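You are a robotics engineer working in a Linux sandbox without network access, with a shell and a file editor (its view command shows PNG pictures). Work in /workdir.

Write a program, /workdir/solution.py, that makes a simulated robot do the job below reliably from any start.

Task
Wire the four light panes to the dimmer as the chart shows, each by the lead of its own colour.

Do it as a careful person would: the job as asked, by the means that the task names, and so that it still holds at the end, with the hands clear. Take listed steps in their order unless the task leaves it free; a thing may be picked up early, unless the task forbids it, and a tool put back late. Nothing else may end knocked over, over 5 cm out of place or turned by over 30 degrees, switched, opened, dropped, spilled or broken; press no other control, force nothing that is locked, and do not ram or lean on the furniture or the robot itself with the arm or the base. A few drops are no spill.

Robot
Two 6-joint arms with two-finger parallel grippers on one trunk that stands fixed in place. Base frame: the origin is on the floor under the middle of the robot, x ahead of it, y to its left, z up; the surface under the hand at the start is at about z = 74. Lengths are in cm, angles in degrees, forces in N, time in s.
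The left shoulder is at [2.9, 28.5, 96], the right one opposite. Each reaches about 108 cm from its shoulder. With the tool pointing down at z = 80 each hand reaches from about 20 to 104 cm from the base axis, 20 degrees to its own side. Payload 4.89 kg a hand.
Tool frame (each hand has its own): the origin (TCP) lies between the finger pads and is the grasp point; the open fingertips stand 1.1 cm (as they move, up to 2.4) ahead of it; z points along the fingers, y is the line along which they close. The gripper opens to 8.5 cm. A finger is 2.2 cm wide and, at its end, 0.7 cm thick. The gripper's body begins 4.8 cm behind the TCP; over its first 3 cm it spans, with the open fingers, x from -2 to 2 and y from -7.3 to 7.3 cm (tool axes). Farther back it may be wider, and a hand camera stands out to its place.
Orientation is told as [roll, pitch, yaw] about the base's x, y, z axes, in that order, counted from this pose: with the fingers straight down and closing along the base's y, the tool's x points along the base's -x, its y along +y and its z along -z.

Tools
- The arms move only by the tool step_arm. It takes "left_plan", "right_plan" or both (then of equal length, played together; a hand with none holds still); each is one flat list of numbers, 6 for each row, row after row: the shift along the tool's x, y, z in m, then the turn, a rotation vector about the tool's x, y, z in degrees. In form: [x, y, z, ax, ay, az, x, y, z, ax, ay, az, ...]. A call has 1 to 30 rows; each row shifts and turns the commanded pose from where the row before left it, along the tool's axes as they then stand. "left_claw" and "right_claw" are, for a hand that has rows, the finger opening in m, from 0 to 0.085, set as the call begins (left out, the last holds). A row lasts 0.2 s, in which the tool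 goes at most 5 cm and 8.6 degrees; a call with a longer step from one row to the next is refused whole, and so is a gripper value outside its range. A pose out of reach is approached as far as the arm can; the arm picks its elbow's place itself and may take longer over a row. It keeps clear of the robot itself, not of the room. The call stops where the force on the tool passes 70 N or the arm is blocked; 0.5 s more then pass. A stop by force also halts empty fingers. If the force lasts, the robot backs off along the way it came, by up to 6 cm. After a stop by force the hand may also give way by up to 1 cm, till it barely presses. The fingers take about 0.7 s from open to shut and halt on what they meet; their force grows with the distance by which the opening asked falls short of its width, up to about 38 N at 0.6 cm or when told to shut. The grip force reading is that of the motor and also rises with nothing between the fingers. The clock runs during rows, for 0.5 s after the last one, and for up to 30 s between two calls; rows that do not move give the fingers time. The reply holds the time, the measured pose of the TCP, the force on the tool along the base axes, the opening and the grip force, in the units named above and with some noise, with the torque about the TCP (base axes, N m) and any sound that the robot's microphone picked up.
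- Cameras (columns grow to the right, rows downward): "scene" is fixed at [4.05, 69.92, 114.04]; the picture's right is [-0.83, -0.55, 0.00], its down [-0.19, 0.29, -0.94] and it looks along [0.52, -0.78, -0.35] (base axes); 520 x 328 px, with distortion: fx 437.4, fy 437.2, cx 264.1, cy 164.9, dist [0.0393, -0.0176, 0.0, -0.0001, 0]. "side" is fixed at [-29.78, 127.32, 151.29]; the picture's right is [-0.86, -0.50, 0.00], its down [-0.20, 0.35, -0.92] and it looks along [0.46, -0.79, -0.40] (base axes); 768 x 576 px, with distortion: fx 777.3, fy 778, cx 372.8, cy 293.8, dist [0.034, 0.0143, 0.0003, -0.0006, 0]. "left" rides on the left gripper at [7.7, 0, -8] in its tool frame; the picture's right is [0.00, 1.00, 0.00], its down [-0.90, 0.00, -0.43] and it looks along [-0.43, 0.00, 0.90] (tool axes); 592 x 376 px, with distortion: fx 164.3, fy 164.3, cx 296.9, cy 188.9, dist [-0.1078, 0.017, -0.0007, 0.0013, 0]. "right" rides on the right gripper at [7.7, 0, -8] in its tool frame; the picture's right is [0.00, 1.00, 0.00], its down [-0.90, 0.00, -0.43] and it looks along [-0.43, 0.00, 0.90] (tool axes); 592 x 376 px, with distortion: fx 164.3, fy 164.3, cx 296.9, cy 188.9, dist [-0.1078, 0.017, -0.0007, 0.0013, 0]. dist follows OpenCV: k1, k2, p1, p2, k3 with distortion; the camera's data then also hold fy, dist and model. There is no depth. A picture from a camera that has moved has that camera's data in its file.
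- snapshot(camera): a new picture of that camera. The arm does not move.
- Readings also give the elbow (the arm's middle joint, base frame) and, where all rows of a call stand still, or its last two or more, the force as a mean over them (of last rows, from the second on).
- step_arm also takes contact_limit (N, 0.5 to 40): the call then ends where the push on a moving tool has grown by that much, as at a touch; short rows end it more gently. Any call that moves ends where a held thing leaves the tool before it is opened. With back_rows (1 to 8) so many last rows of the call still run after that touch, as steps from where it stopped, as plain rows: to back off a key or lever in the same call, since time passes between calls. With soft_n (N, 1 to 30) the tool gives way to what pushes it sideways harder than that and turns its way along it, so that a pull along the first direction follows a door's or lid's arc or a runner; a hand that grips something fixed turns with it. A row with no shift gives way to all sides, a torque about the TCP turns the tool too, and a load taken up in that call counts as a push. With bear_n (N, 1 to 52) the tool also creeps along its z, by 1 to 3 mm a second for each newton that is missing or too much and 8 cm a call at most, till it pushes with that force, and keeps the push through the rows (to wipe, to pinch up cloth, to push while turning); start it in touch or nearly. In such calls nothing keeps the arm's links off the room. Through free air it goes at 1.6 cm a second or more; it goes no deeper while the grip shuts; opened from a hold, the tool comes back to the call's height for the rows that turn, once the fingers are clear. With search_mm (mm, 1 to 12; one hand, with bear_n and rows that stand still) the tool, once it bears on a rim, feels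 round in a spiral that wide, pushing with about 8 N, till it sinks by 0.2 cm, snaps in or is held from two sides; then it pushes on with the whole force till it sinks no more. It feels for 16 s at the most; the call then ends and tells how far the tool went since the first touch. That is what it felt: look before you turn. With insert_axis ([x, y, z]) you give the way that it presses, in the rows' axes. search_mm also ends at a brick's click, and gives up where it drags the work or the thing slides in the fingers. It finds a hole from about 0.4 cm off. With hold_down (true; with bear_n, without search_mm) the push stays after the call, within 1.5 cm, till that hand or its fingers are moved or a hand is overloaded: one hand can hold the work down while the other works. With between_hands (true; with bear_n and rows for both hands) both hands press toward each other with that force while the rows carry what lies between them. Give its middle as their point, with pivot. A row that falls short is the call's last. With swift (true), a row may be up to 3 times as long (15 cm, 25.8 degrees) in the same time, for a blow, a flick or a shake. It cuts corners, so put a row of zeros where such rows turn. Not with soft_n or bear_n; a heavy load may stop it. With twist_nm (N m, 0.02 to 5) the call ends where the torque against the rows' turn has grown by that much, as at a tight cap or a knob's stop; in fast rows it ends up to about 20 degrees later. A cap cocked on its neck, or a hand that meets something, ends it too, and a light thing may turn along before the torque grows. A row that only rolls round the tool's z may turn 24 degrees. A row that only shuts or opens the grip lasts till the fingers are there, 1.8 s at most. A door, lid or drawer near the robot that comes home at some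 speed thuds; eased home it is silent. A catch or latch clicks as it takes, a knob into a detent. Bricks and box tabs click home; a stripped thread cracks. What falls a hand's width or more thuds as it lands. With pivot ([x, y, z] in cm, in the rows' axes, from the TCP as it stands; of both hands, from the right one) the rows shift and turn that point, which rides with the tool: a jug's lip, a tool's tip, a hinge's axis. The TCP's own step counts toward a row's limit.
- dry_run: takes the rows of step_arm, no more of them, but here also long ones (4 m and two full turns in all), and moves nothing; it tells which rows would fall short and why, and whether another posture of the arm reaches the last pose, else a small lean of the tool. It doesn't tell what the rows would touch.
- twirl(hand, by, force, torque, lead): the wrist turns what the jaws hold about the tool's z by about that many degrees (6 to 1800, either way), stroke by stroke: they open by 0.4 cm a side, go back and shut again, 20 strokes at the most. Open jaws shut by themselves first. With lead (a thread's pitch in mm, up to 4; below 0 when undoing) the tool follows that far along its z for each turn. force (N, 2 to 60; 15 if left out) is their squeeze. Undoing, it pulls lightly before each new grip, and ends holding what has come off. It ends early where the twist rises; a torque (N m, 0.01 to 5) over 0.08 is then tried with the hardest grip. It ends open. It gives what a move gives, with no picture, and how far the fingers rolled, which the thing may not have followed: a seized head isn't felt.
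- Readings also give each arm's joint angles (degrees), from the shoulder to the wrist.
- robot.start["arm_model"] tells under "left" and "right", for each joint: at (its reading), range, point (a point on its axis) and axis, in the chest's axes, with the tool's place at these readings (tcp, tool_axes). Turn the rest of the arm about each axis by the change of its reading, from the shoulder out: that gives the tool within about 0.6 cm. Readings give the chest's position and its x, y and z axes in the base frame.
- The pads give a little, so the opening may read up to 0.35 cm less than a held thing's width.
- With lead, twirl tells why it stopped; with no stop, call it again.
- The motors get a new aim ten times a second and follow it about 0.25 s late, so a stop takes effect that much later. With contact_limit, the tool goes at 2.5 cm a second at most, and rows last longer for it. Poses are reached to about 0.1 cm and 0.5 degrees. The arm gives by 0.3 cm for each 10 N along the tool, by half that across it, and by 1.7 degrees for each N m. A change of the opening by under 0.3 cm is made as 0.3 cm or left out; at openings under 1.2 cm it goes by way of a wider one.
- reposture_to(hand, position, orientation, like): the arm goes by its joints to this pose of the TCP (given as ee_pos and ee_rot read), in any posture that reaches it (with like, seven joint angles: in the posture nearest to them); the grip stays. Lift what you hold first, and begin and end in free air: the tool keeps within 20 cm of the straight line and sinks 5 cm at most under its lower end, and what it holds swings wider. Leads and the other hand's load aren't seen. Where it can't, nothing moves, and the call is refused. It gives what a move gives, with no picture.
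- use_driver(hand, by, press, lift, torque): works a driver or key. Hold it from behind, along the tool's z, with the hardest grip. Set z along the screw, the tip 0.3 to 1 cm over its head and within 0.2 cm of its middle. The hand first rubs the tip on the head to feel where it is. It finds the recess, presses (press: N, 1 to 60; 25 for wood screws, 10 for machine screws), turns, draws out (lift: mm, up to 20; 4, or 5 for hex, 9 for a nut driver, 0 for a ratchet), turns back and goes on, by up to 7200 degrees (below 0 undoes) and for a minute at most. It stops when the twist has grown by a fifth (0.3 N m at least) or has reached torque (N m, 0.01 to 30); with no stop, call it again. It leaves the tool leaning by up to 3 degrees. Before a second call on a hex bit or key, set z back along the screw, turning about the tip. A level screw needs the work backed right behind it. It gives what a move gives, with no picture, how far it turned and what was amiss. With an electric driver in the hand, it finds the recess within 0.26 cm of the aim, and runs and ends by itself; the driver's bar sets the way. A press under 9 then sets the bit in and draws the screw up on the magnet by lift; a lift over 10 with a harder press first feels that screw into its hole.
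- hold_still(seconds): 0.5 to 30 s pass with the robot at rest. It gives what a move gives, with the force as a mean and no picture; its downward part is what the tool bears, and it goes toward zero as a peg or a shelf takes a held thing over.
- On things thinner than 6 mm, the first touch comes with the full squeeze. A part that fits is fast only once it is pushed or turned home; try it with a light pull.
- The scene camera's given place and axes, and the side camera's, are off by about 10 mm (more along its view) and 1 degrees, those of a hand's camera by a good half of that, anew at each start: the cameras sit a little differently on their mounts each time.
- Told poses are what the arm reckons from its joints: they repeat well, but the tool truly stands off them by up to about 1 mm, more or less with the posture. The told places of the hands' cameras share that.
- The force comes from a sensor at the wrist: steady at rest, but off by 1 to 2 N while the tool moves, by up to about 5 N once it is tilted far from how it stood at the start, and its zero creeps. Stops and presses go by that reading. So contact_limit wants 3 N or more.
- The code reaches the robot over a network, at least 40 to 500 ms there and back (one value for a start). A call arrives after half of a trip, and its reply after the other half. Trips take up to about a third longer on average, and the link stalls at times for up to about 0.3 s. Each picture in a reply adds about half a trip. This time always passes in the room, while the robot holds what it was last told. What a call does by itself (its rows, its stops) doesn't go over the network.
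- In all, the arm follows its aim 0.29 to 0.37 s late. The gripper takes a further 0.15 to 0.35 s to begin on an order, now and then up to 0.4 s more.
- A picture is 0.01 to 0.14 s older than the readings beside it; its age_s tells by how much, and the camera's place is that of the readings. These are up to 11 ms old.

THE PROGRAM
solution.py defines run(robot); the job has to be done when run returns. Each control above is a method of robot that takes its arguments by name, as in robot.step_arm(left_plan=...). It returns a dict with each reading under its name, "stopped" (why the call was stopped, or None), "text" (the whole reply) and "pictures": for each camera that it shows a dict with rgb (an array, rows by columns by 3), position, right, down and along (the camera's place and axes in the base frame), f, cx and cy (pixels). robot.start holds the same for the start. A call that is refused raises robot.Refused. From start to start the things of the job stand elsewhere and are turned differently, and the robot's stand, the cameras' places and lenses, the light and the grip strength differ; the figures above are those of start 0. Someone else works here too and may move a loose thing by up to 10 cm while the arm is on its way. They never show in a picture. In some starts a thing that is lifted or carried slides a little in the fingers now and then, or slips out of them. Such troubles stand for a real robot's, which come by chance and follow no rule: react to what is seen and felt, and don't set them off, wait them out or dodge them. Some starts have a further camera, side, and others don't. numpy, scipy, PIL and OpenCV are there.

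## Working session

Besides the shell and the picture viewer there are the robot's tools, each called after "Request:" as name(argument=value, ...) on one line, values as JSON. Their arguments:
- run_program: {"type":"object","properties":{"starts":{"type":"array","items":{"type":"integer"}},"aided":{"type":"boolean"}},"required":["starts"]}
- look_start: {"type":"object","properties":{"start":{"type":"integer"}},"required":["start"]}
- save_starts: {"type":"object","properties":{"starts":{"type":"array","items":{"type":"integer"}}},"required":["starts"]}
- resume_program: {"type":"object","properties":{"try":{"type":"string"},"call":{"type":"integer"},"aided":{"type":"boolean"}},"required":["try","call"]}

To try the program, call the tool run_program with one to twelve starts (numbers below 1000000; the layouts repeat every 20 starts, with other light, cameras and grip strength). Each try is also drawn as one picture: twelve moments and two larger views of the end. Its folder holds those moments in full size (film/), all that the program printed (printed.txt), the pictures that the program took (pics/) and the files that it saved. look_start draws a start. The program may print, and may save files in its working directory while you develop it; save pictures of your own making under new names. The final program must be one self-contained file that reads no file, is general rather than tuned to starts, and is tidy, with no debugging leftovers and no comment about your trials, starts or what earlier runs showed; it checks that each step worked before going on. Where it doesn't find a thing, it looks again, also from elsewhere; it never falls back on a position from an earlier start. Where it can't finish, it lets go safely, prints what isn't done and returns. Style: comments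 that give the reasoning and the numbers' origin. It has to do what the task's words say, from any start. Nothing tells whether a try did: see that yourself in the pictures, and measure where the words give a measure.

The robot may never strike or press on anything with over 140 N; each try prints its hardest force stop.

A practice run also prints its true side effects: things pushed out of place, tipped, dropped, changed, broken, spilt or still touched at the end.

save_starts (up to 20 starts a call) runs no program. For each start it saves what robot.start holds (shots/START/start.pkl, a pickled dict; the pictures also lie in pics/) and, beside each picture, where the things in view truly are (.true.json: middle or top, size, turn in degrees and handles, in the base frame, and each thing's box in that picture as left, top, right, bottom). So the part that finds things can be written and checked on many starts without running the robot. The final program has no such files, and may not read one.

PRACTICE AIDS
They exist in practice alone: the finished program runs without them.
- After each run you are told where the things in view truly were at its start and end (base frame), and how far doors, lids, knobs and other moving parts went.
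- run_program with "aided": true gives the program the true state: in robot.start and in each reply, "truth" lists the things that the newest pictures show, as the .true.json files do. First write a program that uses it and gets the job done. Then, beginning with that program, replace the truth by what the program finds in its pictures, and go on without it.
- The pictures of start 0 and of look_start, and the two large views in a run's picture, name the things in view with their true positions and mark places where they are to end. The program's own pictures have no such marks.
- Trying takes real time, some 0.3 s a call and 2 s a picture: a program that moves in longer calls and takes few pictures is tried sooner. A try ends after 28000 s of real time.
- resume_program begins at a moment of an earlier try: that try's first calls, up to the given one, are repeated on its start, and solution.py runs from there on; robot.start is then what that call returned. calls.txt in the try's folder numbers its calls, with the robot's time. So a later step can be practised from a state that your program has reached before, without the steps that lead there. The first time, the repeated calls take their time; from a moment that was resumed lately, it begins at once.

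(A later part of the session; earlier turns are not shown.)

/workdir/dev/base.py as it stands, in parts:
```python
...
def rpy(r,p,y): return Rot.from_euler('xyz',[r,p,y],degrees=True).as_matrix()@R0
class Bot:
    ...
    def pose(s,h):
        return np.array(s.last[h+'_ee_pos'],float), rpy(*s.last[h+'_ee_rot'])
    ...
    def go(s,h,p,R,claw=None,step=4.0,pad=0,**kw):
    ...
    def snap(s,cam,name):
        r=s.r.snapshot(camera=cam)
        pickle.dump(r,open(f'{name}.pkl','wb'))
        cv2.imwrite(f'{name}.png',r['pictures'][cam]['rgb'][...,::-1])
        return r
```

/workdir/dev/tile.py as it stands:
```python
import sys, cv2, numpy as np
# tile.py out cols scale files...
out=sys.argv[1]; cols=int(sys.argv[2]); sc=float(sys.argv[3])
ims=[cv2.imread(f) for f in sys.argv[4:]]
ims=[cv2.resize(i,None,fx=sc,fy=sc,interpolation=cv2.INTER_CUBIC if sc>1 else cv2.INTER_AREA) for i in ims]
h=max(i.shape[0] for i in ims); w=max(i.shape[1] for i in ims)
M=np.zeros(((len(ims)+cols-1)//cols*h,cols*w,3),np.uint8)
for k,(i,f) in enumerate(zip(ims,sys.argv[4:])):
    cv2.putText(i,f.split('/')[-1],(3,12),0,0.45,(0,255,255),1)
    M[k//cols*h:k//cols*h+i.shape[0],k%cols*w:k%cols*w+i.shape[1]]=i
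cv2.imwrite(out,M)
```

View /workdir/dev/t.png

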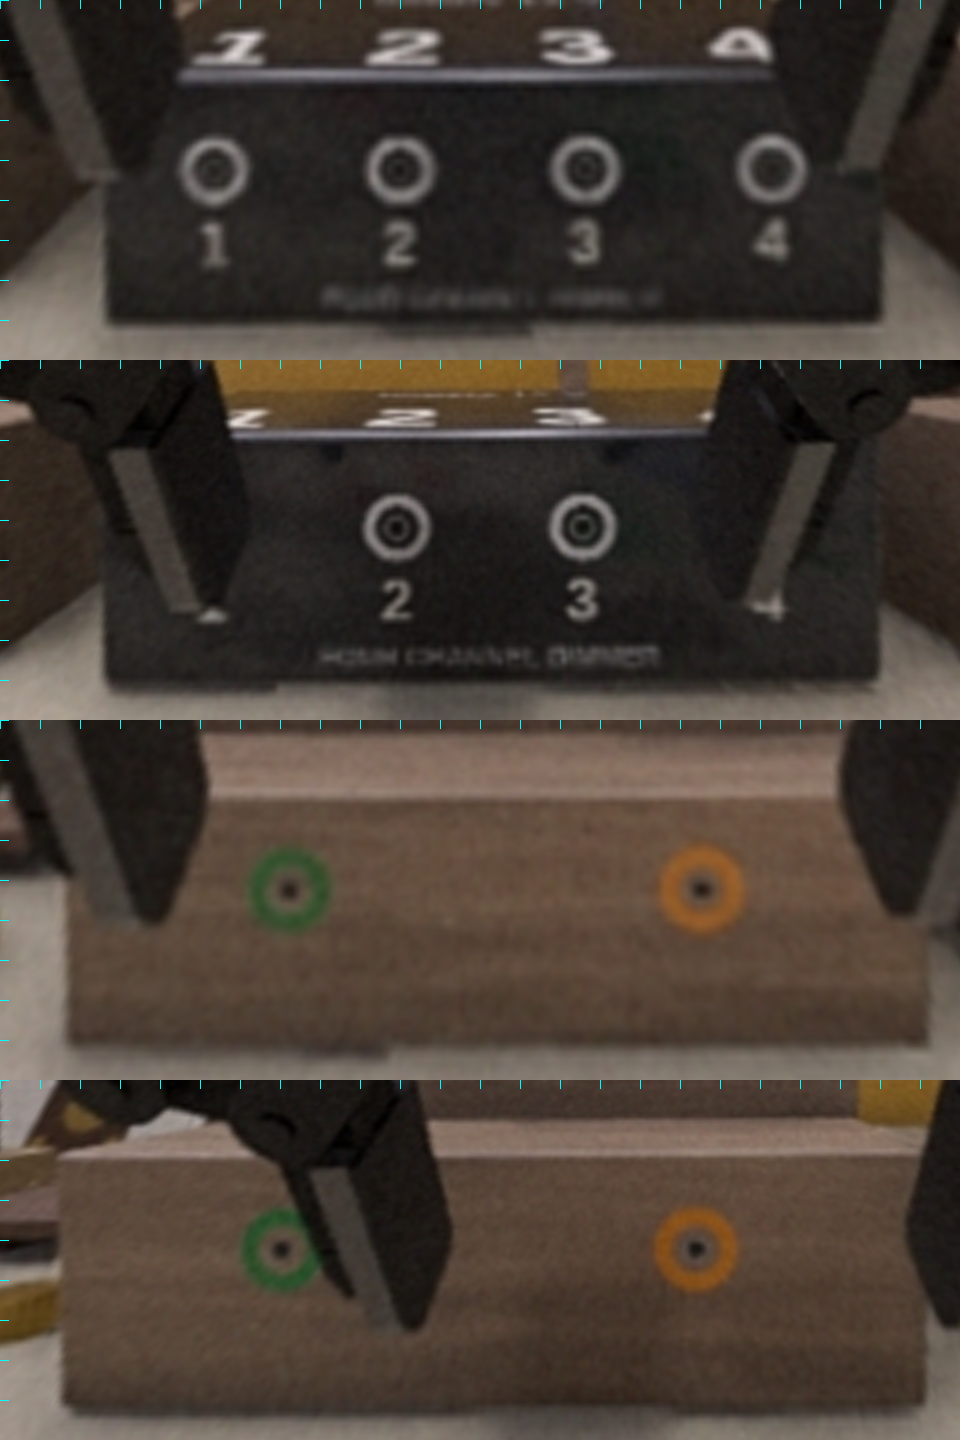

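View /workdir/dev/t2.png

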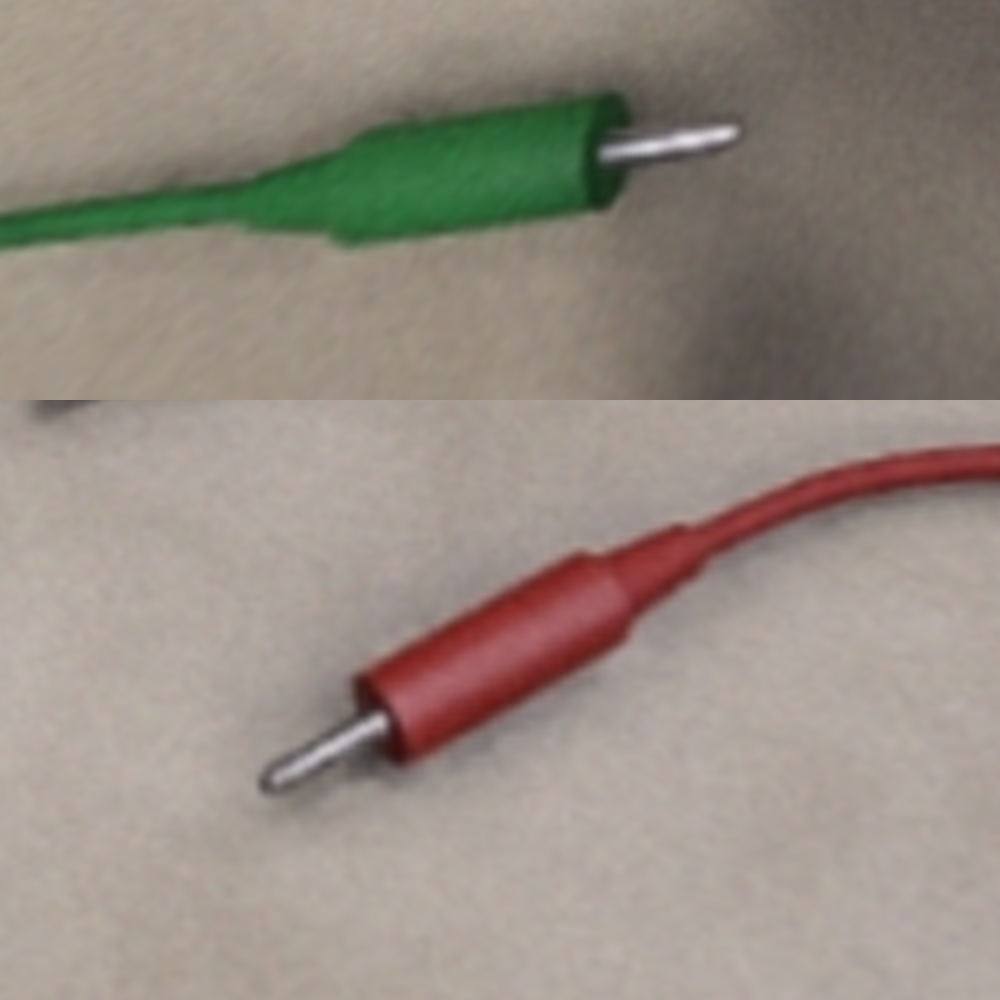

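```bash
cd /workdir; cat dev/base.py > solution.py; cat >> solution.py <<'E'
def show(b,h):
    print('   ',[l for l in b.last['text'].split('\n') if not any(k in l for k in ['chest','elbow','joint','right' if h=='left' else 'left'])])
def tr(b):
    r=b.r.snapshot(camera='side')
    print('   TRUTH',[(t['name'],t['centre'],t.get('yaw'),t.get('tilt')) for t in r['truth'] if 'lead' not in t['name']])
def run(robot):
    b=Bot(robot)
    b.go('right',[50,-30,104],rpy(0,0,0))
    h='left'
    for gap in [3.0,2.0,1.1]:
        b.go(h,[53,8,78],rpy(0,0,0),claw=gap,pad=5)
        b.go(h,[53,8,74.5],rpy(0,0,0),step=0.2,contact_limit=3); show(b,h)
        b.last=robot.hold_still(seconds=0.5); show(b,h)
    b.go(h,[53,8,80],rpy(0,0,0),claw=2.2)
    # red plug: centre 45.4,4.8 ; pin toward (+x,-y)
    a=np.radians(-50); d=np.array([np.cos(a),np.sin(a),0])
    c=np.array([45.4,4.8,74.55])
    g=c-d*0.4
    R=rpy(0,0,-50)
    b.go(h,g+[0,0,6],R)
    b.snap(h,'b0')
    b.go(h,g+[0,0,3],R,step=1)
    b.snap(h,'b1')
    b.go(h,g+[0,0,1.95],R,step=0.3,contact_limit=3); show(b,h)
    p,_=b.pose(h)
    b.go(h,p,R,claw=0,pad=4); show(b,h)
    b.snap(h,'b2')
    b.go(h,p+[0,0,6],R); show(b,h)
    b.snap(h,'b3'); tr(b)
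    dz=p[2]-74.55
    # dimmer socket 1
    a=np.radians(-1); n=np.array([np.cos(a),np.sin(a),0]); u=np.array([-n[1],n[0],0])
    s=np.array([64.1,-0.5,77.8])-4.5*n+u*6.95
    R=rpy(0,0,-1)
    b.go(h,s-n*5+[0,0,dz],R); show(b,h)
    b.snap(h,'b4')
    b.go('right',[55,-14,84],rpy(0,0,0))
    b.go('right',[55,-8,82],Rot.from_euler('z',90,degrees=True).as_matrix()@rpy(0,-35,0))
    b.snap('right','b5')
    b.go(h,s-n*3.4+[0,0,dz],R,step=0.5); show(b,h)
    b.snap(h,'b6');b.snap('right','b7')
    for k in range(10):
        b.last=robot.step_arm(left_plan=[-0.001,0,0,0,0,0]*2+[0]*12); show(b,h)
        if abs(b.last['left_contact_force'][0])>25: break
    b.snap(h,'b8');b.snap('right','b9'); tr(b)
E
```

```text
(no output)
```

Request:
run_program(starts=[0], aided=true)

```text
start 0: the program ran to its end; ended at 55 s after 42 calls; force stops 0; side effects: lp red lead b is still touched; picture: runs/003_start0/film.png
truly, at the start (base frame, cm): green lead middle [50.3, -19.3, 74.3]; green plug middle [45.2, -5.6, 74.5], turned -157.0 degrees; green plug middle [50.0, -4.9, 74.5], turned -173.0 degrees; amber lead middle [41.4, 29.2, 74.2]; amber plug middle [34.2, 16.6, 74.5], turned -8.0 degrees; amber plug middle [38.7, 14.9, 74.5], turned -16.0 degrees; red lead middle [43.6, 16.9, 74.2]; red plug middle [41.2, 2.5, 74.5], turned 38.0 degrees; red plug middle [45.4, 4.8, 74.5], turned 40.0 degrees; blue lead middle [44.3, -23.5, 74.3]; blue plug middle [35.6, -11.8, 74.5], turned 27.0 degrees; blue plug middle [40.0, -9.7, 74.5], turned 25.0 degrees; red and blue screen middle [64.3, -23.9, 83.9], turned -85.0 degrees; green and amber screen middle [65.6, 23.7, 83.9], turned -90.0 degrees; dimmer middle [64.1, -0.5, 77.3], turned -91.0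 degrees; wiring chart middle [84.9, 5.3, 91.3], turned -87.0 degrees
truly, at the end (base frame, cm): green lead middle [50.3, -19.3, 74.3]; green plug middle [45.2, -5.6, 74.5], turned -157.0 degrees; green plug middle [50.0, -4.9, 74.5], turned -173.0 degrees; amber lead middle [41.4, 29.2, 74.2]; amber plug middle [34.2, 16.6, 74.5], turned -8.0 degrees; amber plug middle [38.7, 14.9, 74.5], turned -16.0 degrees; red lead middle [46.3, 15.7, 75.0]; red plug middle [41.2, 2.4, 74.6], turned -156.0 degrees; red plug middle [58.6, 6.6, 77.9], turned -97.0 degrees; blue lead middle [44.3, -23.5, 74.3]; blue plug middle [35.6, -11.8, 74.5], turned 27.0 degrees; blue plug middle [40.0, -9.7, 74.5], turned 25.0 degrees; dimmer middle [64.9, -0.5, 77.3], turned -96.0 degrees; green and amber screen middle [65.6, 23.7, 83.9], turned -90.0 degrees; red and blue screen middle [64.3, -23.9, 83.9], turned -85.0 degrees; wiring chart middle [84.9, 5.3, 91.3], turned -87.0 degrees
0, -0.6]', 'left_mean force: [-2.46, -0.97, -0.4]', 'left_moment: [0.04, -0.06, -0.01]', 'left_finger_gap: 1.08', 'left_gripper_force: 37.6']
    ['t: 45.6', 'left_ee_pos: [56.84, 6.6, 79.8]', 'left_ee_rot: [0.0, 0.3, -0.9]', 'left_contact_force: [-7.9, -0.8, 1.1]', 'left_mean force: [-8.02, -0.96, 1.06]', 'left_moment: [0.02, 0.01, -0.03]', 'left_finger_gap: 1.08', 'left_gripper_force: 37.7']
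    ['t: 47.0', 'left_ee_pos: [57.1, 6.61, 79.83]', 'left_ee_rot: [0.1, 0.3, -0.7]', 'left_contact_force: [-7.6, 1.2, 1.4]', 'left_mean force: [-7.64, 1.3, 1.03]', 'left_moment: [0.03, -0.01, 0.02]', 'left_finger_gap: 1.08', 'left_gripper_force: 38.0']
    ['t: 48.5', 'left_ee_pos: [57.24, 6.61, 79.86]', 'left_ee_rot: [0.0, 0.2, -0.8]', 'left_contact_force: [-8.6, 0.3, 1.8]', 'left_mean force: [-8.43, 0.54, 1.5]', 'left_moment: [0.09, -0.01, 0.04]', 'left_finger_gap: 1.08', 'left_gripper_force: 37.7']
    ['t: 50.0', 'left_ee_pos: [57.52, 6.58, 79.81]', 'left_ee_rot: [0.0, 0.2, -0.8]', 'left_contact_force: [-7.5, 0.7, 0.2]', 'left_mean force: [-7.35, 0.59, 0.46]', 'left_moment: [0.02, 0.04, 0.02]', 'left_finger_gap: 1.08', 'left_gripper_force: 38.0']
    ['t: 51.4', 'left_ee_pos: [57.76, 6.59, 79.85]', 'left_ee_rot: [0.0, 0.2, -0.8]', 'left_contact_force: [-6.2, 0.6, 0.6]', 'left_mean force: [-5.93, 0.64, 0.37]', 'left_moment: [0.01, 0.05, 0.02]', 'left_finger_gap: 1.08', 'left_gripper_force: 38.0']
    ['t: 52.9', 'left_ee_pos: [57.98, 6.59, 79.8]', 'left_ee_rot: [0.0, 0.2, -0.8]', 'left_contact_force: [-6.7, 0.2, 1.3]', 'left_mean force: [-6.31, 0.25, 0.89]', 'left_moment: [0.07, 0.02, 0.01]', 'left_finger_gap: 1.08', 'left_gripper_force: 37.9']
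    ['t: 54.4', 'left_ee_pos: [58.18, 6.61, 79.84]', 'left_ee_rot: [0.0, 0.2, -0.8]', 'left_contact_force: [-6.1, 0.3, 0.5]', 'left_mean force: [-6.18, 0.36, 0.45]', 'left_moment: [0.07, 0.0, 0.02]', 'left_finger_gap: 1.08', 'left_gripper_force: 37.4']
   TRUTH [('green plug', [45.2, -5.6, 74.5], -157.0, 90), ('green plug', [50.0, -4.9, 74.5], -173.0, 90), ('amber plug', [34.2, 16.6, 74.5], -8.0, 90), ('amber plug', [38.7, 14.9, 74.5], -16.0, 90), ('red plug', [41.2, 2.4, 74.6], -156.0, 90), ('red plug', [58.6, 6.6, 77.9], -97.0, 90), ('blue plug', [35.6, -11.8, 74.5], 27.0, 90), ('blue plug', [40.0, -9.7, 74.5], 25.0, 90), ('dimmer', [64.9, -0.5, 77.3], -96.0, 0), ('green and amber screen', [65.6, 23.7, 83.9], -90.0, 0), ('red and blue screen', [64.3, -23.9, 83.9], -85.0, 0), ('wiring chart', [84.9, 5.3, 91.3], -87.0, 0)]
```

```bash
cd /workdir/runs/003_start0; sed -e "s/left_//g; s/'//g" printed.txt | cut -c1-330 | head -52; python3 ../../dev/tile.py ../../dev/t.png 2 1.5 b1.png b2.png b3.png b6.png b7.png b9.png
```

```text
go right [ 50 -30 104] {} -> [49.99, -30.04, 103.98] [0.1, -0.2, 0.0] F [-0.2, 0.1, -0.3] gap 8.53 0.1 stop None t 1.7 [] 0.5
go left [53  8 78] {} -> [52.95, 8.01, 78.02] [-0.3, 0.0, -0.1] F [0.5, -0.6, 0.2] gap 3.05 0.1 stop None t 5.1 [] 0.9
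go left [53.   8.  74.5] {contact_limit: 3} -> [52.97, 8.07, 76.34] [0.4, -0.1, -0.1] F [0.4, -0.2, 0.1] gap 3.05 0.1 stop stopped in row 10 (left hand): the force on the tool changed by as much as was asked; the commanded pose now lies on the rows line, as far along as the tool got t 7.8 [] 0.9
    [t: 7.8, ee_pos: [52.97, 8.07, 76.34], ee_rot: [0.4, -0.1, -0.1], contact_force: [0.4, -0.2, 0.1], moment: [0.01, -0.01, 0.02], finger_gap: 3.05, gripper_force: 0.1, "stopped in row 10 (left hand): the force on the tool changed by as much as was asked; the commanded pose now lies on the rows line, as far along as the tool go
    [t: 9.1, ee_pos: [52.96, 8.06, 76.35], ee_rot: [0.4, -0.1, -0.1], contact_force: [0.2, 0.1, 0.2], mean force: [0.31, -0.12, 0.23], moment: [0.0, -0.02, 0.01], finger_gap: 3.05, gripper_force: 0.0]
go left [53  8 78] {} -> [53.0, 7.95, 77.97] [-0.1, 0.2, 0.1] F [-0.1, 0.2, -0.3] gap 2.05 0.1 stop None t 10.9 [] 0.5
go left [53.   8.  74.5] {contact_limit: 3} -> [52.97, 8.05, 76.41] [-0.1, 0.2, 0.1] F [-0.1, -0.3, 0.7] gap 2.05 0.1 stop stopped in row 10 (left hand): the force on the tool changed by as much as was asked; the commanded pose now lies on the rows line, as far along as the tool got t 13.6 [] 0.9
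    [t: 13.6, ee_pos: [52.97, 8.05, 76.41], ee_rot: [-0.1, 0.2, 0.1], contact_force: [-0.1, -0.3, 0.7], moment: [0.05, -0.01, 0.01], finger_gap: 2.05, gripper_force: 0.1, "stopped in row 10 (left hand): the force on the tool changed by as much as was asked; the commanded pose now lies on the rows line, as far along as the tool g
    [t: 14.7, ee_pos: [52.98, 8.05, 76.41], ee_rot: [-0.1, 0.2, 0.1], contact_force: [-0.5, 0.1, 0.1], mean force: [-0.25, -0.14, 0.27], moment: [-0.01, -0.08, 0.02], finger_gap: 2.05, gripper_force: 0.0]
go left [53  8 78] {} -> [53.04, 7.93, 78.0] [0.2, -0.2, 0.1] F [-0.2, -0.6, -0.7] gap 1.11 0.1 stop None t 16.5 [] 0.5
go left [53.   8.  74.5] {contact_limit: 3} -> [53.03, 7.93, 76.41] [0.2, -0.2, 0.1] F [-0.4, -0.1, 0.3] gap 1.11 0.1 stop stopped in row 10 (left hand): the force on the tool changed by as much as was asked; the commanded pose now lies on the rows line, as far along as the tool got t 19.2 [] 0.8
    [t: 19.2, ee_pos: [53.03, 7.93, 76.41], ee_rot: [0.2, -0.2, 0.1], contact_force: [-0.4, -0.1, 0.3], moment: [0.0, -0.11, 0.0], finger_gap: 1.11, gripper_force: 0.1, "stopped in row 10 (left hand): the force on the tool changed by as much as was asked; the commanded pose now lies on the rows line, as far along as the tool got
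    [t: 20.3, ee_pos: [53.03, 7.92, 76.42], ee_rot: [0.2, -0.2, 0.1], contact_force: [-0.3, -0.1, 0.4], mean force: [-0.5, -0.08, 0.29], moment: [0.01, -0.09, 0.0], finger_gap: 1.11, gripper_force: 0.1]
go left [53  8 80] {} -> [52.97, 8.03, 80.0] [-0.1, 0.2, 0.1] F [0.5, -0.6, 0.2] gap 2.24 0.1 stop None t 21.7 [] 0.4
go left [45.14  5.11 80.55] {} -> [45.11, 5.19, 80.56] [-0.1, -0.3, -50.1] F [0.9, -0.4, -0.4] gap 2.24 0.1 stop None t 23.8 [] 0.8
go left [45.14  5.11 77.55] {} -> [45.16, 5.11, 77.56] [-0.1, 0.3, -50.2] F [0.2, -0.9, 0.2] gap 2.24 0.1 stop None t 25.4 [] 0.5
go left [45.14  5.11 76.5 ] {contact_limit: 3} -> [45.19, 5.07, 76.51] [-0.1, -0.3, -50.2] F [0.3, -0.2, -0.1] gap 2.24 0.0 stop None t 27.0 [] 0.4
    [t: 27.0, ee_pos: [45.19, 5.07, 76.51], ee_rot: [-0.1, -0.3, -50.2], contact_force: [0.3, -0.2, -0.1], moment: [0.02, 0.02, 0.0], finger_gap: 2.24, gripper_force: 0.0]
go left [45.19  5.07 76.51] {} -> [45.2, 5.07, 76.52] [0.1, 0.2, -49.6] F [-0.1, -0.7, -0.2] gap 1.08 38.0 stop None t 28.7 [] 0.8
    [t: 28.7, ee_pos: [45.2, 5.07, 76.52], ee_rot: [0.1, 0.2, -49.6], contact_force: [-0.1, -0.7, -0.2], mean force: [-0.03, -0.68, 0.07], moment: [0.1, -0.03, 0.0], finger_gap: 1.08, gripper_force: 38.0]
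go left [45.19  5.07 82.51] {} -> [45.13, 5.05, 82.41] [0.0, -0.2, -50.1] F [0.2, 0.2, -0.6] gap 1.08 37.9 stop None t 29.9 [] 0.8
    [t: 29.9, ee_pos: [45.13, 5.05, 82.41], ee_rot: [0.0, -0.2, -50.1], contact_force: [0.2, 0.2, -0.6], moment: [-0.04, 0.02, -0.01], finger_gap: 1.08, gripper_force: 37.9]
   TRUTH [(green plug, [45.2, -5.6, 74.5], -157.0, 90), (green plug, [50.0, -4.9, 74.5], -173.0, 90), (amber plug, [34.2, 16.6, 74.5], -8.0, 90), (amber plug, [38.7, 14.9, 74.5], -16.0, 90), (red plug, [41.2, 2.4, 74.6], -154.0, 90), (red plug, [45.5, 4.8, 80.5], -147.0, 90), (blue plug, [35.6, -11.8, 74.5], 27.0, 90), (blue plu
go left [54.72  6.61 79.76] {} -> [54.73, 6.54, 79.82] [0.0, 0.0, -1.2] F [0.1, 0.0, 0.1] gap 1.08 37.7 stop None t 32.2 [] 1.9
    [t: 32.2, ee_pos: [54.73, 6.54, 79.82], ee_rot: [0.0, 0.0, -1.2], contact_force: [0.1, 0.0, 0.1], moment: [-0.01, -0.01, -0.01], finger_gap: 1.08, gripper_force: 37.7]
go right [ 55 -14  84] {} -> [54.99, -13.99, 83.91] [-0.1, 0.1, 0.0] F [-0.7, -0.2, 0.0] gap 8.53 0.0 stop None t 34.6 [] 1.9
go right [55 -8 82] {} -> [55.02, -7.96, 82.1] [-0.4, -35.4, 90.1] F [-0.1, -0.6, 0.3] gap 8.53 0.1 stop None t 37.6 [] 1.7
go left [56.32  6.59 79.76] {} -> [56.32, 6.63, 79.81] [0.0, 0.0, -0.8] F [-0.2, -0.1, -0.4] gap 1.08 37.7 stop None t 39.2 [] 1.3
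    [t: 39.2, ee_pos: [56.32, 6.63, 79.81], ee_rot: [0.0, 0.0, -0.8], contact_force: [-0.2, -0.1, -0.4], moment: [0.0, -0.07, 0.0], finger_gap: 1.08, gripper_force: 37.7]
    [t: 41.0, ee_pos: [56.52, 6.65, 79.8], ee_rot: [0.0, 0.0, -0.8], contact_force: [0.0, -0.3, -0.6], mean force: [-0.27, -0.19, -0.37], moment: [0.01, -0.03, 0.0], finger_gap: 1.08, gripper_force: 37.9]
    [t: 42.5, ee_pos: [56.65, 6.61, 79.81], ee_rot: [0.0, 0.0, -0.8], contact_force: [0.0, -0.1, -0.1], mean force: [-0.06, 0.07, -0.16], moment: [-0.02, -0.02, 0.0], finger_gap: 1.08, gripper_force: 37.6]
    [t: 44.1, ee_pos: [56.83, 6.6, 79.8], ee_rot: [0.0, 0.1, -0.8], contact_force: [-2.8, -1.0, -0.6], mean force: [-2.46, -0.97, -0.4], moment: [0.04, -0.06, -0.01], finger_gap: 1.08, gripper_force: 37.6]
    [t: 45.6, ee_pos: [56.84, 6.6, 79.8], ee_rot: [0.0, 0.3, -0.9], contact_force: [-7.9, -0.8, 1.1], mean force: [-8.02, -0.96, 1.06], moment: [0.02, 0.01, -0.03], finger_gap: 1.08, gripper_force: 37.7]
    [t: 47.0, ee_pos: [57.1, 6.61, 79.83], ee_rot: [0.1, 0.3, -0.7], contact_force: [-7.6, 1.2, 1.4], mean force: [-7.64, 1.3, 1.03], moment: [0.03, -0.01, 0.02], finger_gap: 1.08, gripper_force: 38.0]
    [t: 48.5, ee_pos: [57.24, 6.61, 79.86], ee_rot: [0.0, 0.2, -0.8], contact_force: [-8.6, 0.3, 1.8], mean force: [-8.43, 0.54, 1.5], moment: [0.09, -0.01, 0.04], finger_gap: 1.08, gripper_force: 37.7]
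    [t: 50.0, ee_pos: [57.52, 6.58, 79.81], ee_rot: [0.0, 0.2, -0.8], contact_force: [-7.5, 0.7, 0.2], mean force: [-7.35, 0.59, 0.46], moment: [0.02, 0.04, 0.02], finger_gap: 1.08, gripper_force: 38.0]
    [t: 51.4, ee_pos: [57.76, 6.59, 79.85], ee_rot: [0.0, 0.2, -0.8], contact_force: [-6.2, 0.6, 0.6], mean force: [-5.93, 0.64, 0.37], moment: [0.01, 0.05, 0.02], finger_gap: 1.08, gripper_force: 38.0]
    [t: 52.9, ee_pos: [57.98, 6.59, 79.8], ee_rot: [0.0, 0.2, -0.8], contact_force: [-6.7, 0.2, 1.3], mean force: [-6.31, 0.25, 0.89], moment: [0.07, 0.02, 0.01], finger_gap: 1.08, gripper_force: 37.9]
    [t: 54.4, ee_pos: [58.18, 6.61, 79.84], ee_rot: [0.0, 0.2, -0.8], contact_force: [-6.1, 0.3, 0.5], mean force: [-6.18, 0.36, 0.45], moment: [0.07, 0.0, 0.02], finger_gap: 1.08, gripper_force: 37.4]
   TRUTH [(green plug, [45.2, -5.6, 74.5], -157.0, 90), (green plug, [50.0, -4.9, 74.5], -173.0, 90), (amber plug, [34.2, 16.6, 74.5], -8.0, 90), (amber plug, [38.7, 14.9, 74.5], -16.0, 90), (red plug, [41.2, 2.4, 74.6], -156.0, 90), (red plug, [58.6, 6.6, 77.9], -97.0, 90), (blue plug, [35.6, -11.8, 74.5], 27.0, 90), (blue plug
```

View /workdir/dev/t.png

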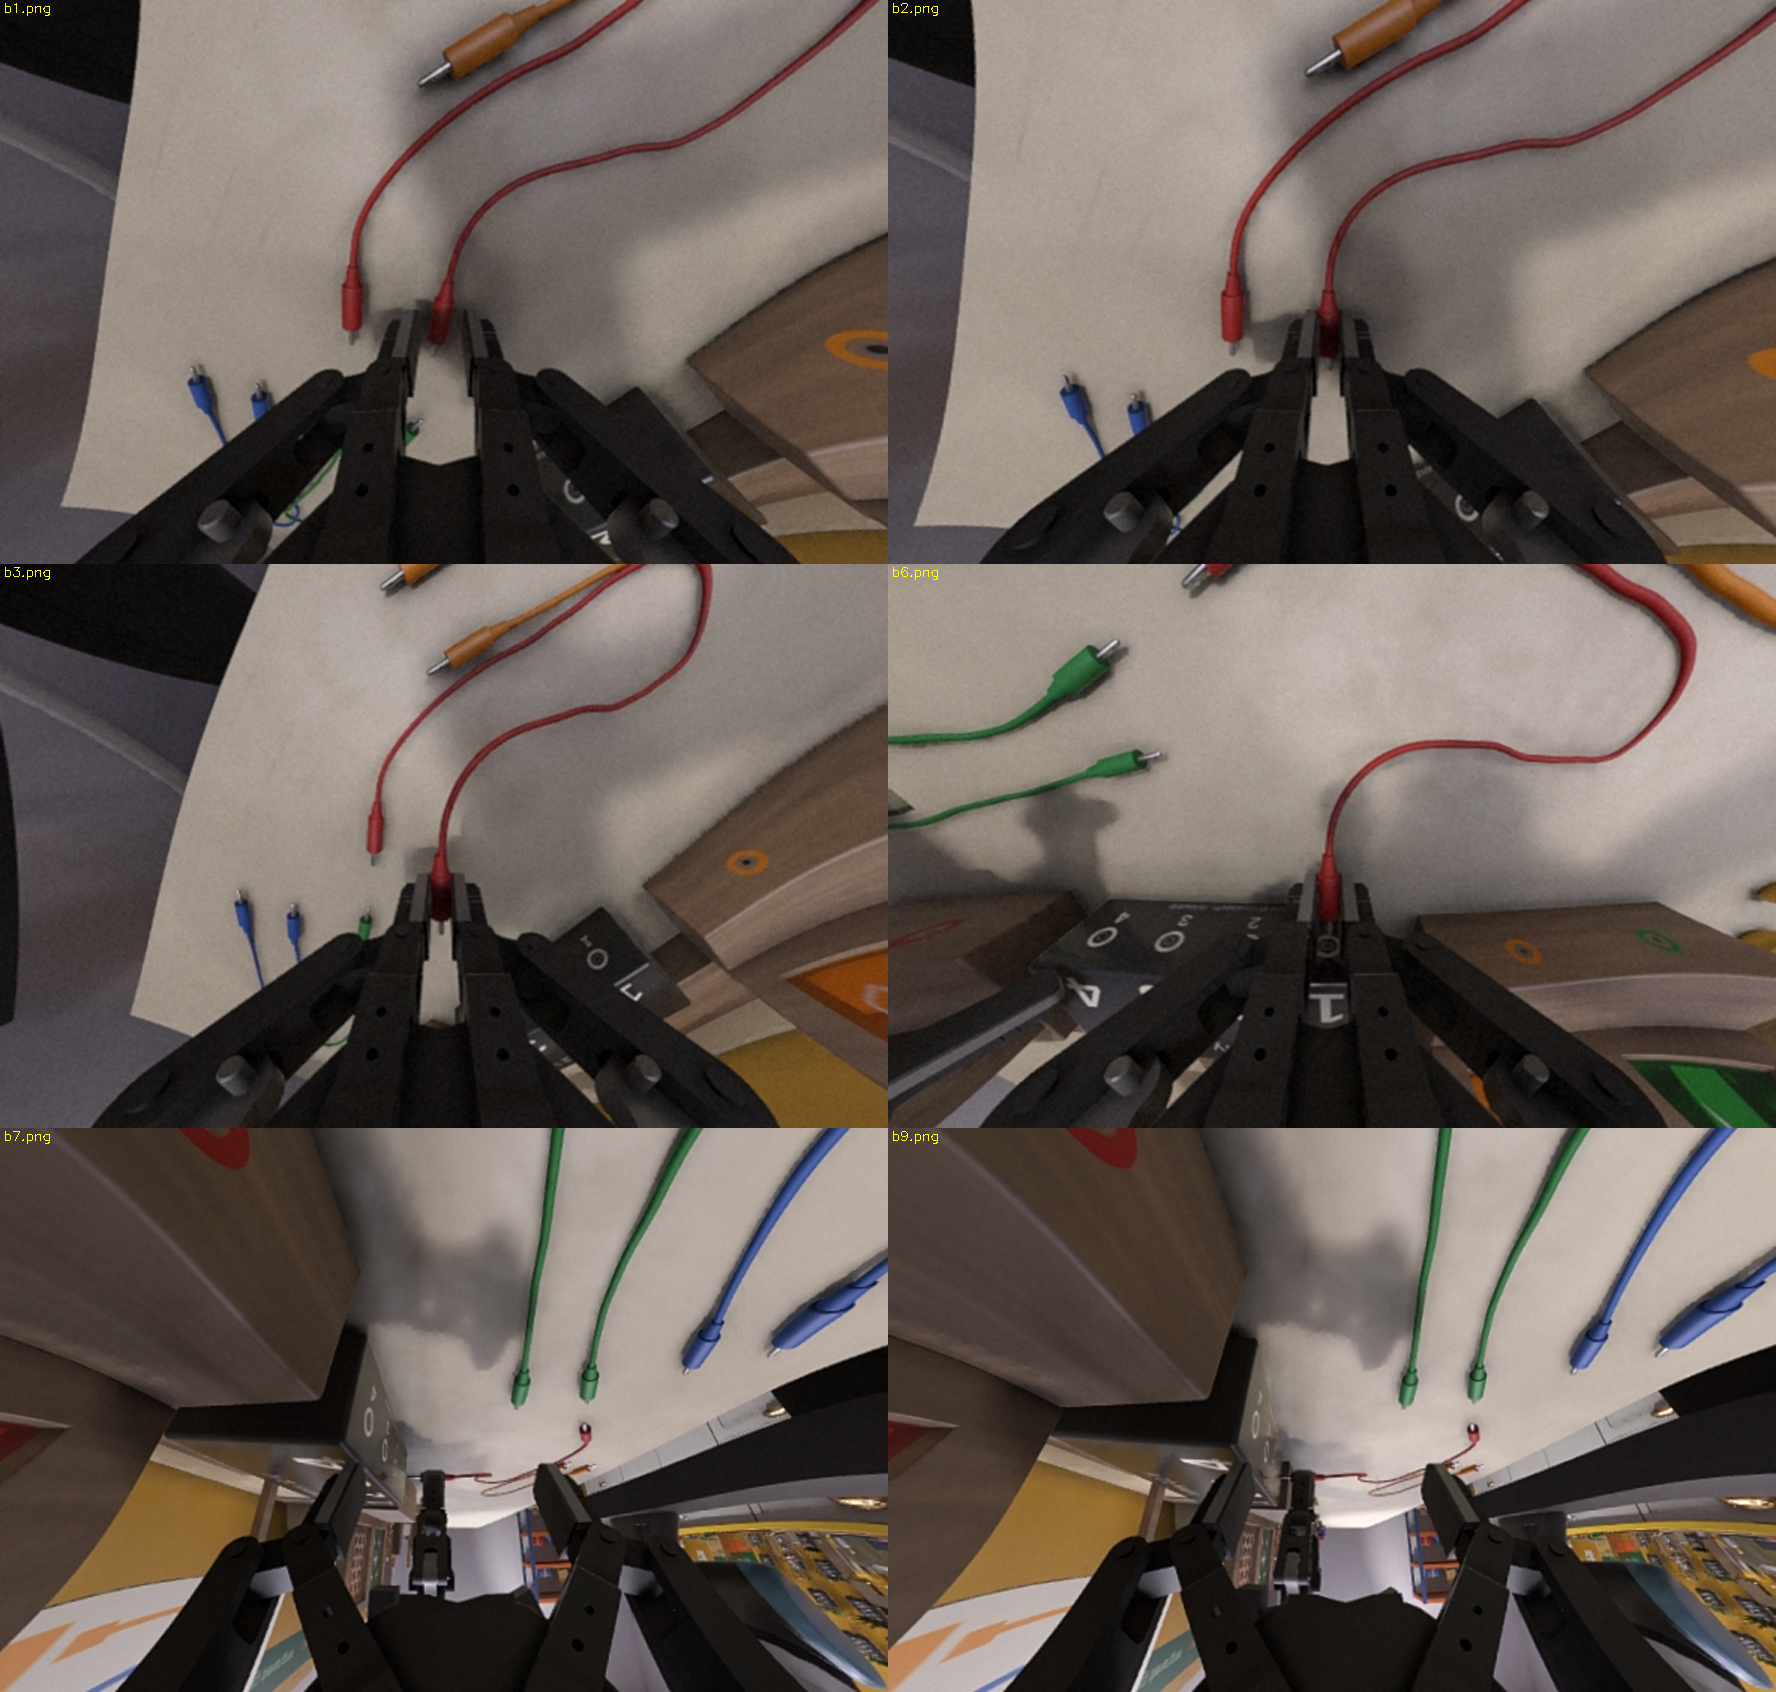

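```bash
cd /workdir/runs/003_start0; ls film pics | tr '\n' ' '; cat calls.txt | tr '\n' ';'; python3 - <<'E'
import cv2,glob,numpy as np
f=sorted(glob.glob('pics/*side.png'))
a=cv2.imread(f[-1])[60:420,100:480]; b=cv2.imread(f[0])[60:420,100:480]
cv2.imwrite('../../dev/t.png',cv2.resize(np.hstack([b,a]),None,fx=2.3,fy=2.3,interpolation=cv2.INTER_CUBIC))
E
```

```text
film: 00_0s.png 01_5s.png 02_11s.png 03_17s.png 04_22s.png 05_27s.png 06_27s.png 07_32s.png 08_38s.png 09_44s.png 10_50s.png 11_55s.png  pics: 000_left.json 000_left.png 000_right.json 000_right.png 000_scene.json 000_scene.png 000_side.json 000_side.png 017_left.json 017_left.png 019_left.json 019_left.png 023_left.json 023_left.png 025_left.json 025_left.png 026_side.json 026_side.png 029_left.json 029_left.png 033_right.json 033_right.png 035_left.json 035_left.png 036_right.json 036_right.png 049_left.json 049_left.png 050_right.json 050_right.png 051_side.json 051_side.png 1 1.7 s step_arm;2 5.1 s step_arm;3 7.8 s step_arm;4 9.1 s hold_still;5 10.9 s step_arm;6 13.6 s step_arm;7 14.7 s hold_still;8 16.5 s step_arm;9 19.2 s step_arm;10 20.3 s hold_still;11 21.7 s step_arm;12 23.8 s step_arm;13 23.9 s snapshot;14 25.4 s step_arm;15 25.5 s snapshot;16 27.0 s step_arm;17 28.7 s step_arm;18 28.8 s snapshot;19 29.9 s step_arm;20 30.0 s snapshot;21 30.1 s snapshot;22 32.2 s step_arm;23 32.3 s snapshot;24 34.6 s step_arm;25 37.6 s step_arm;26 37.7 s snapshot;27 39.2 s step_arm;28 39.3 s snapshot;29 39.5 s snapshot;30 41.0 s step_arm;31 42.5 s step_arm;32 44.1 s step_arm;33 45.6 s step_arm;34 47.0 s step_arm;35 48.5 s step_arm;36 50.0 s step_arm;37 51.4 s step_arm;38 52.9 s step_arm;39 54.4 s step_arm;40 54.5 s snapshot;41 54.6 s snapshot;42 54.7 s snapshot;
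```

View /workdir/dev/t.png

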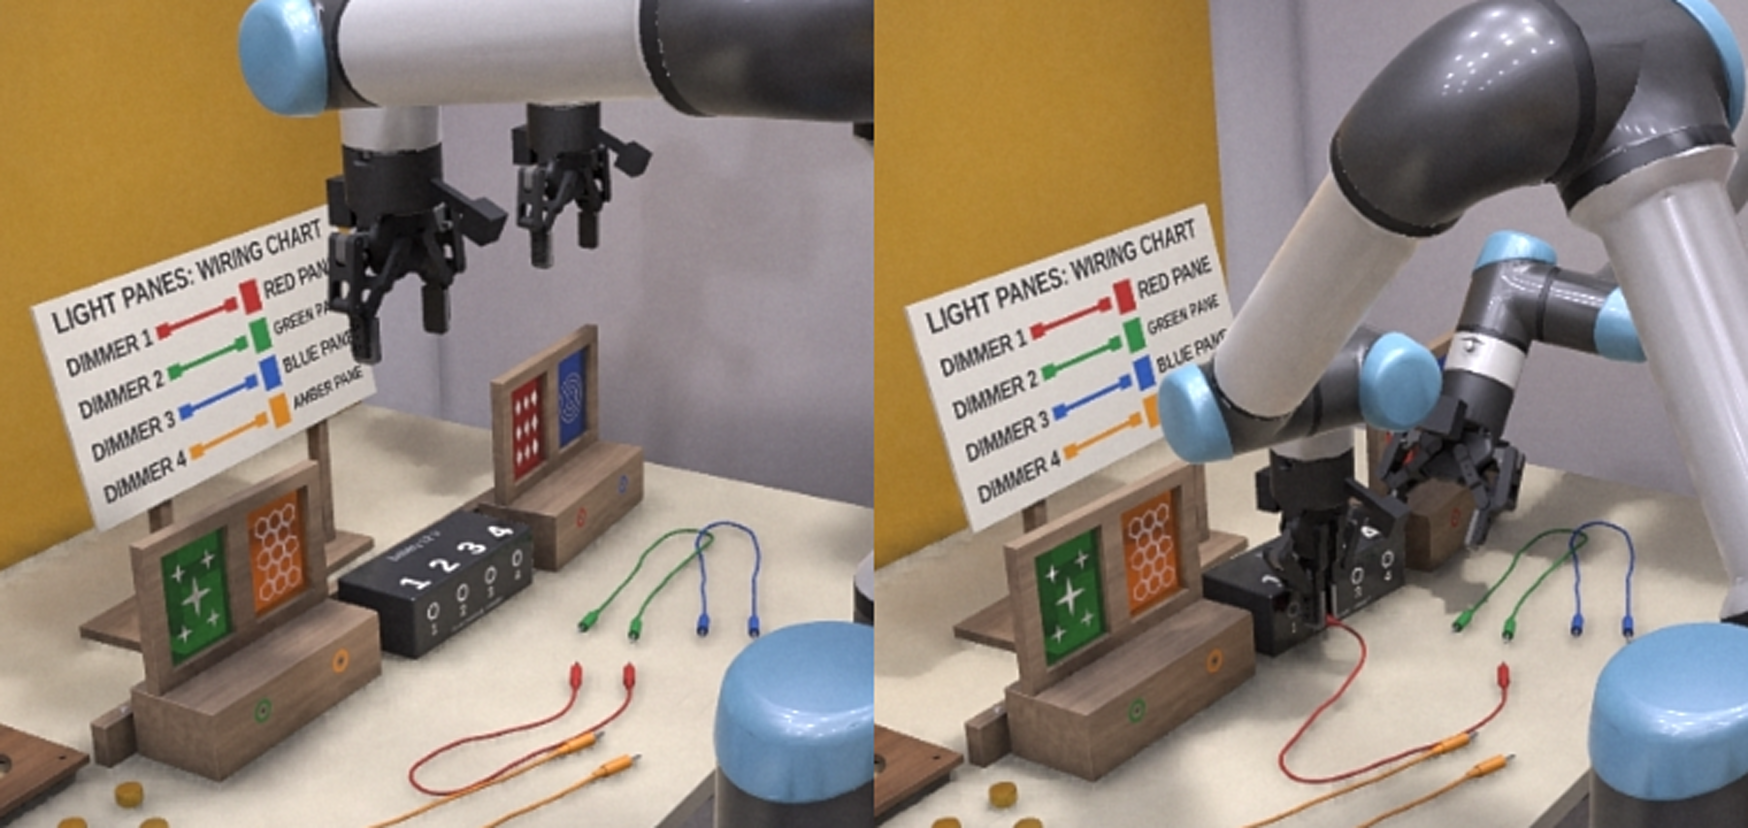

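View /workdir/runs/003_start0/film.png

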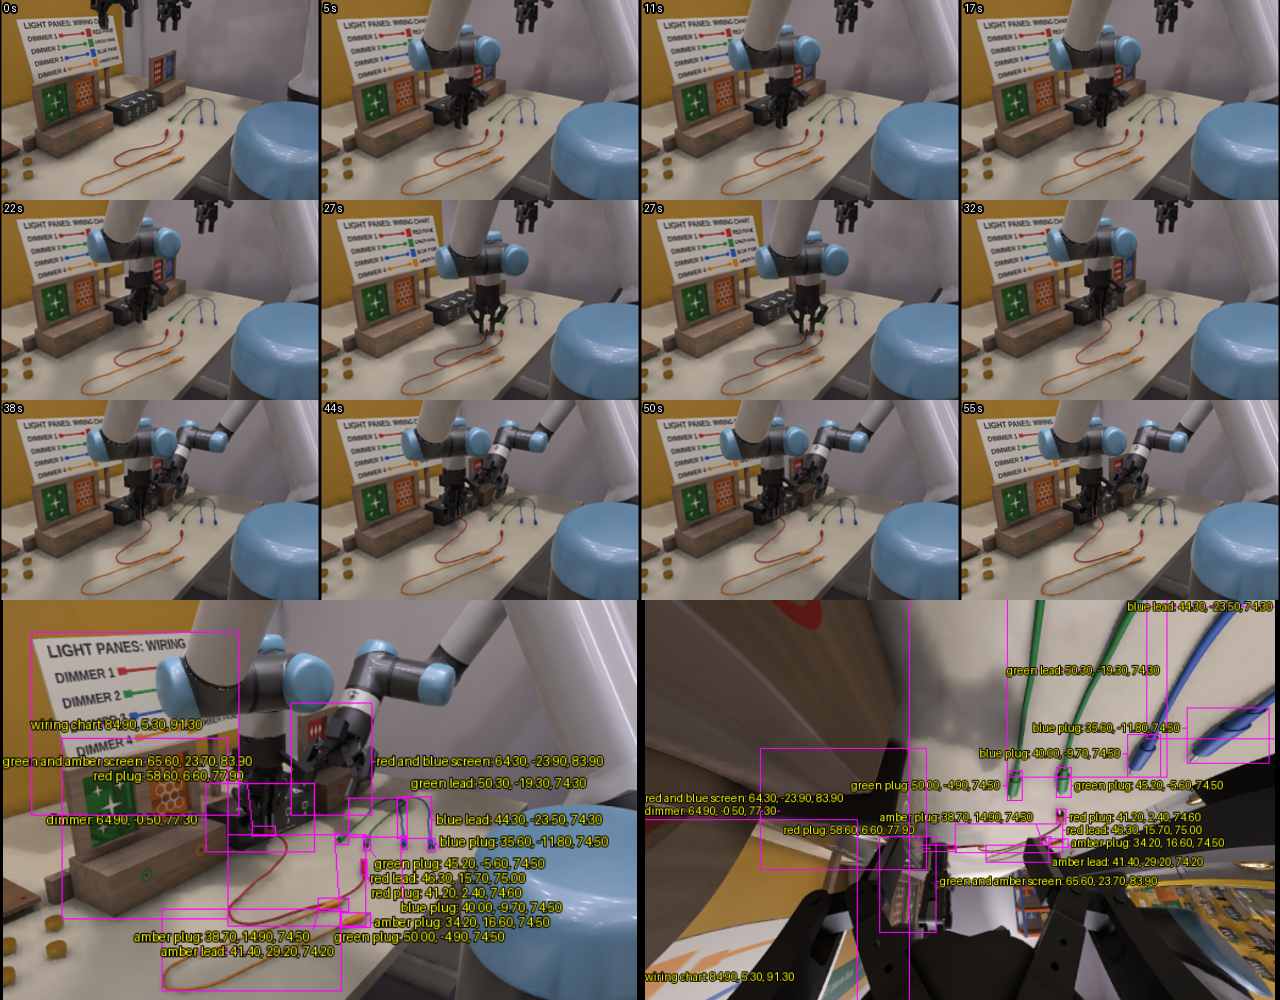

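```bash
cd /workdir; cat dev/base.py > solution.py; cat >> solution.py <<'E'
def show(b,h):
    print('   ',[l for l in b.last['text'].split('\n') if not any(k in l[:30] for k in ['chest','elbow','joint','right' if h=='left' else 'left'])])
def tr(b):
    r=b.r.snapshot(camera='side')
    print('   TRUTH',[(t['name'],t['centre'],t.get('yaw'),t.get('tilt')) for t in r['truth'] if t['name'] in ('dimmer','red plug')])
def run(robot):
    b=Bot(robot); h='left'
    Rr=Rot.from_euler('x',15,degrees=True).as_matrix()@rpy(0,0,90)
    b.go('right',[60,-15,104],rpy(0,0,45),claw=0)
    b.go('right',[64,-7,90],Rr)
    b.go('right',[64,-5,84],Rr)
    b.go('right',[64,-5,81],Rr,step=0.3,contact_limit=4); show(b,'right')
    b.last=robot.step_arm(right_plan=[0]*30,bear_n=30,hold_down=True); show(b,'right')
    b.snap('side','c0'); tr(b)
    dz=1.96
    a=np.radians(-1); n=np.array([np.cos(a),np.sin(a),0]); u=np.array([-n[1],n[0],0])
    s=np.array([64.1,-0.5,77.8])-4.5*n+u*6.95
    R=rpy(0,0,-1)
    b.go(h,s-n*3.4+[0,0,dz],R,step=0.5); show(b,h)
    b.go(h,s-n*1.0+[0,0,dz],R,step=0.1,contact_limit=3); show(b,h); show(b,'right')
    b.snap(h,'c1')
    b.last=robot.step_arm(left_plan=[0]*30,bear_n=20,search_mm=4,insert_axis=[-1,0,0]); show(b,h); show(b,'right')
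    b.snap(h,'c2'); tr(b)
    b.last=robot.hold_still(seconds=0.5); show(b,h); show(b,'right')
    for k in range(12):
        b.last=robot.step_arm(left_plan=[0.001,0,0,0,0,0]*2+[0]*12); show(b,h)
    tr(b)
    for k in range(12):
        b.last=robot.step_arm(left_plan=[-0.001,0,0,0,0,0]*2+[0]*12); show(b,h)
        if abs(b.last['left_contact_force'][0])>25: break
    tr(b)
E
```

```text
(no output)
```

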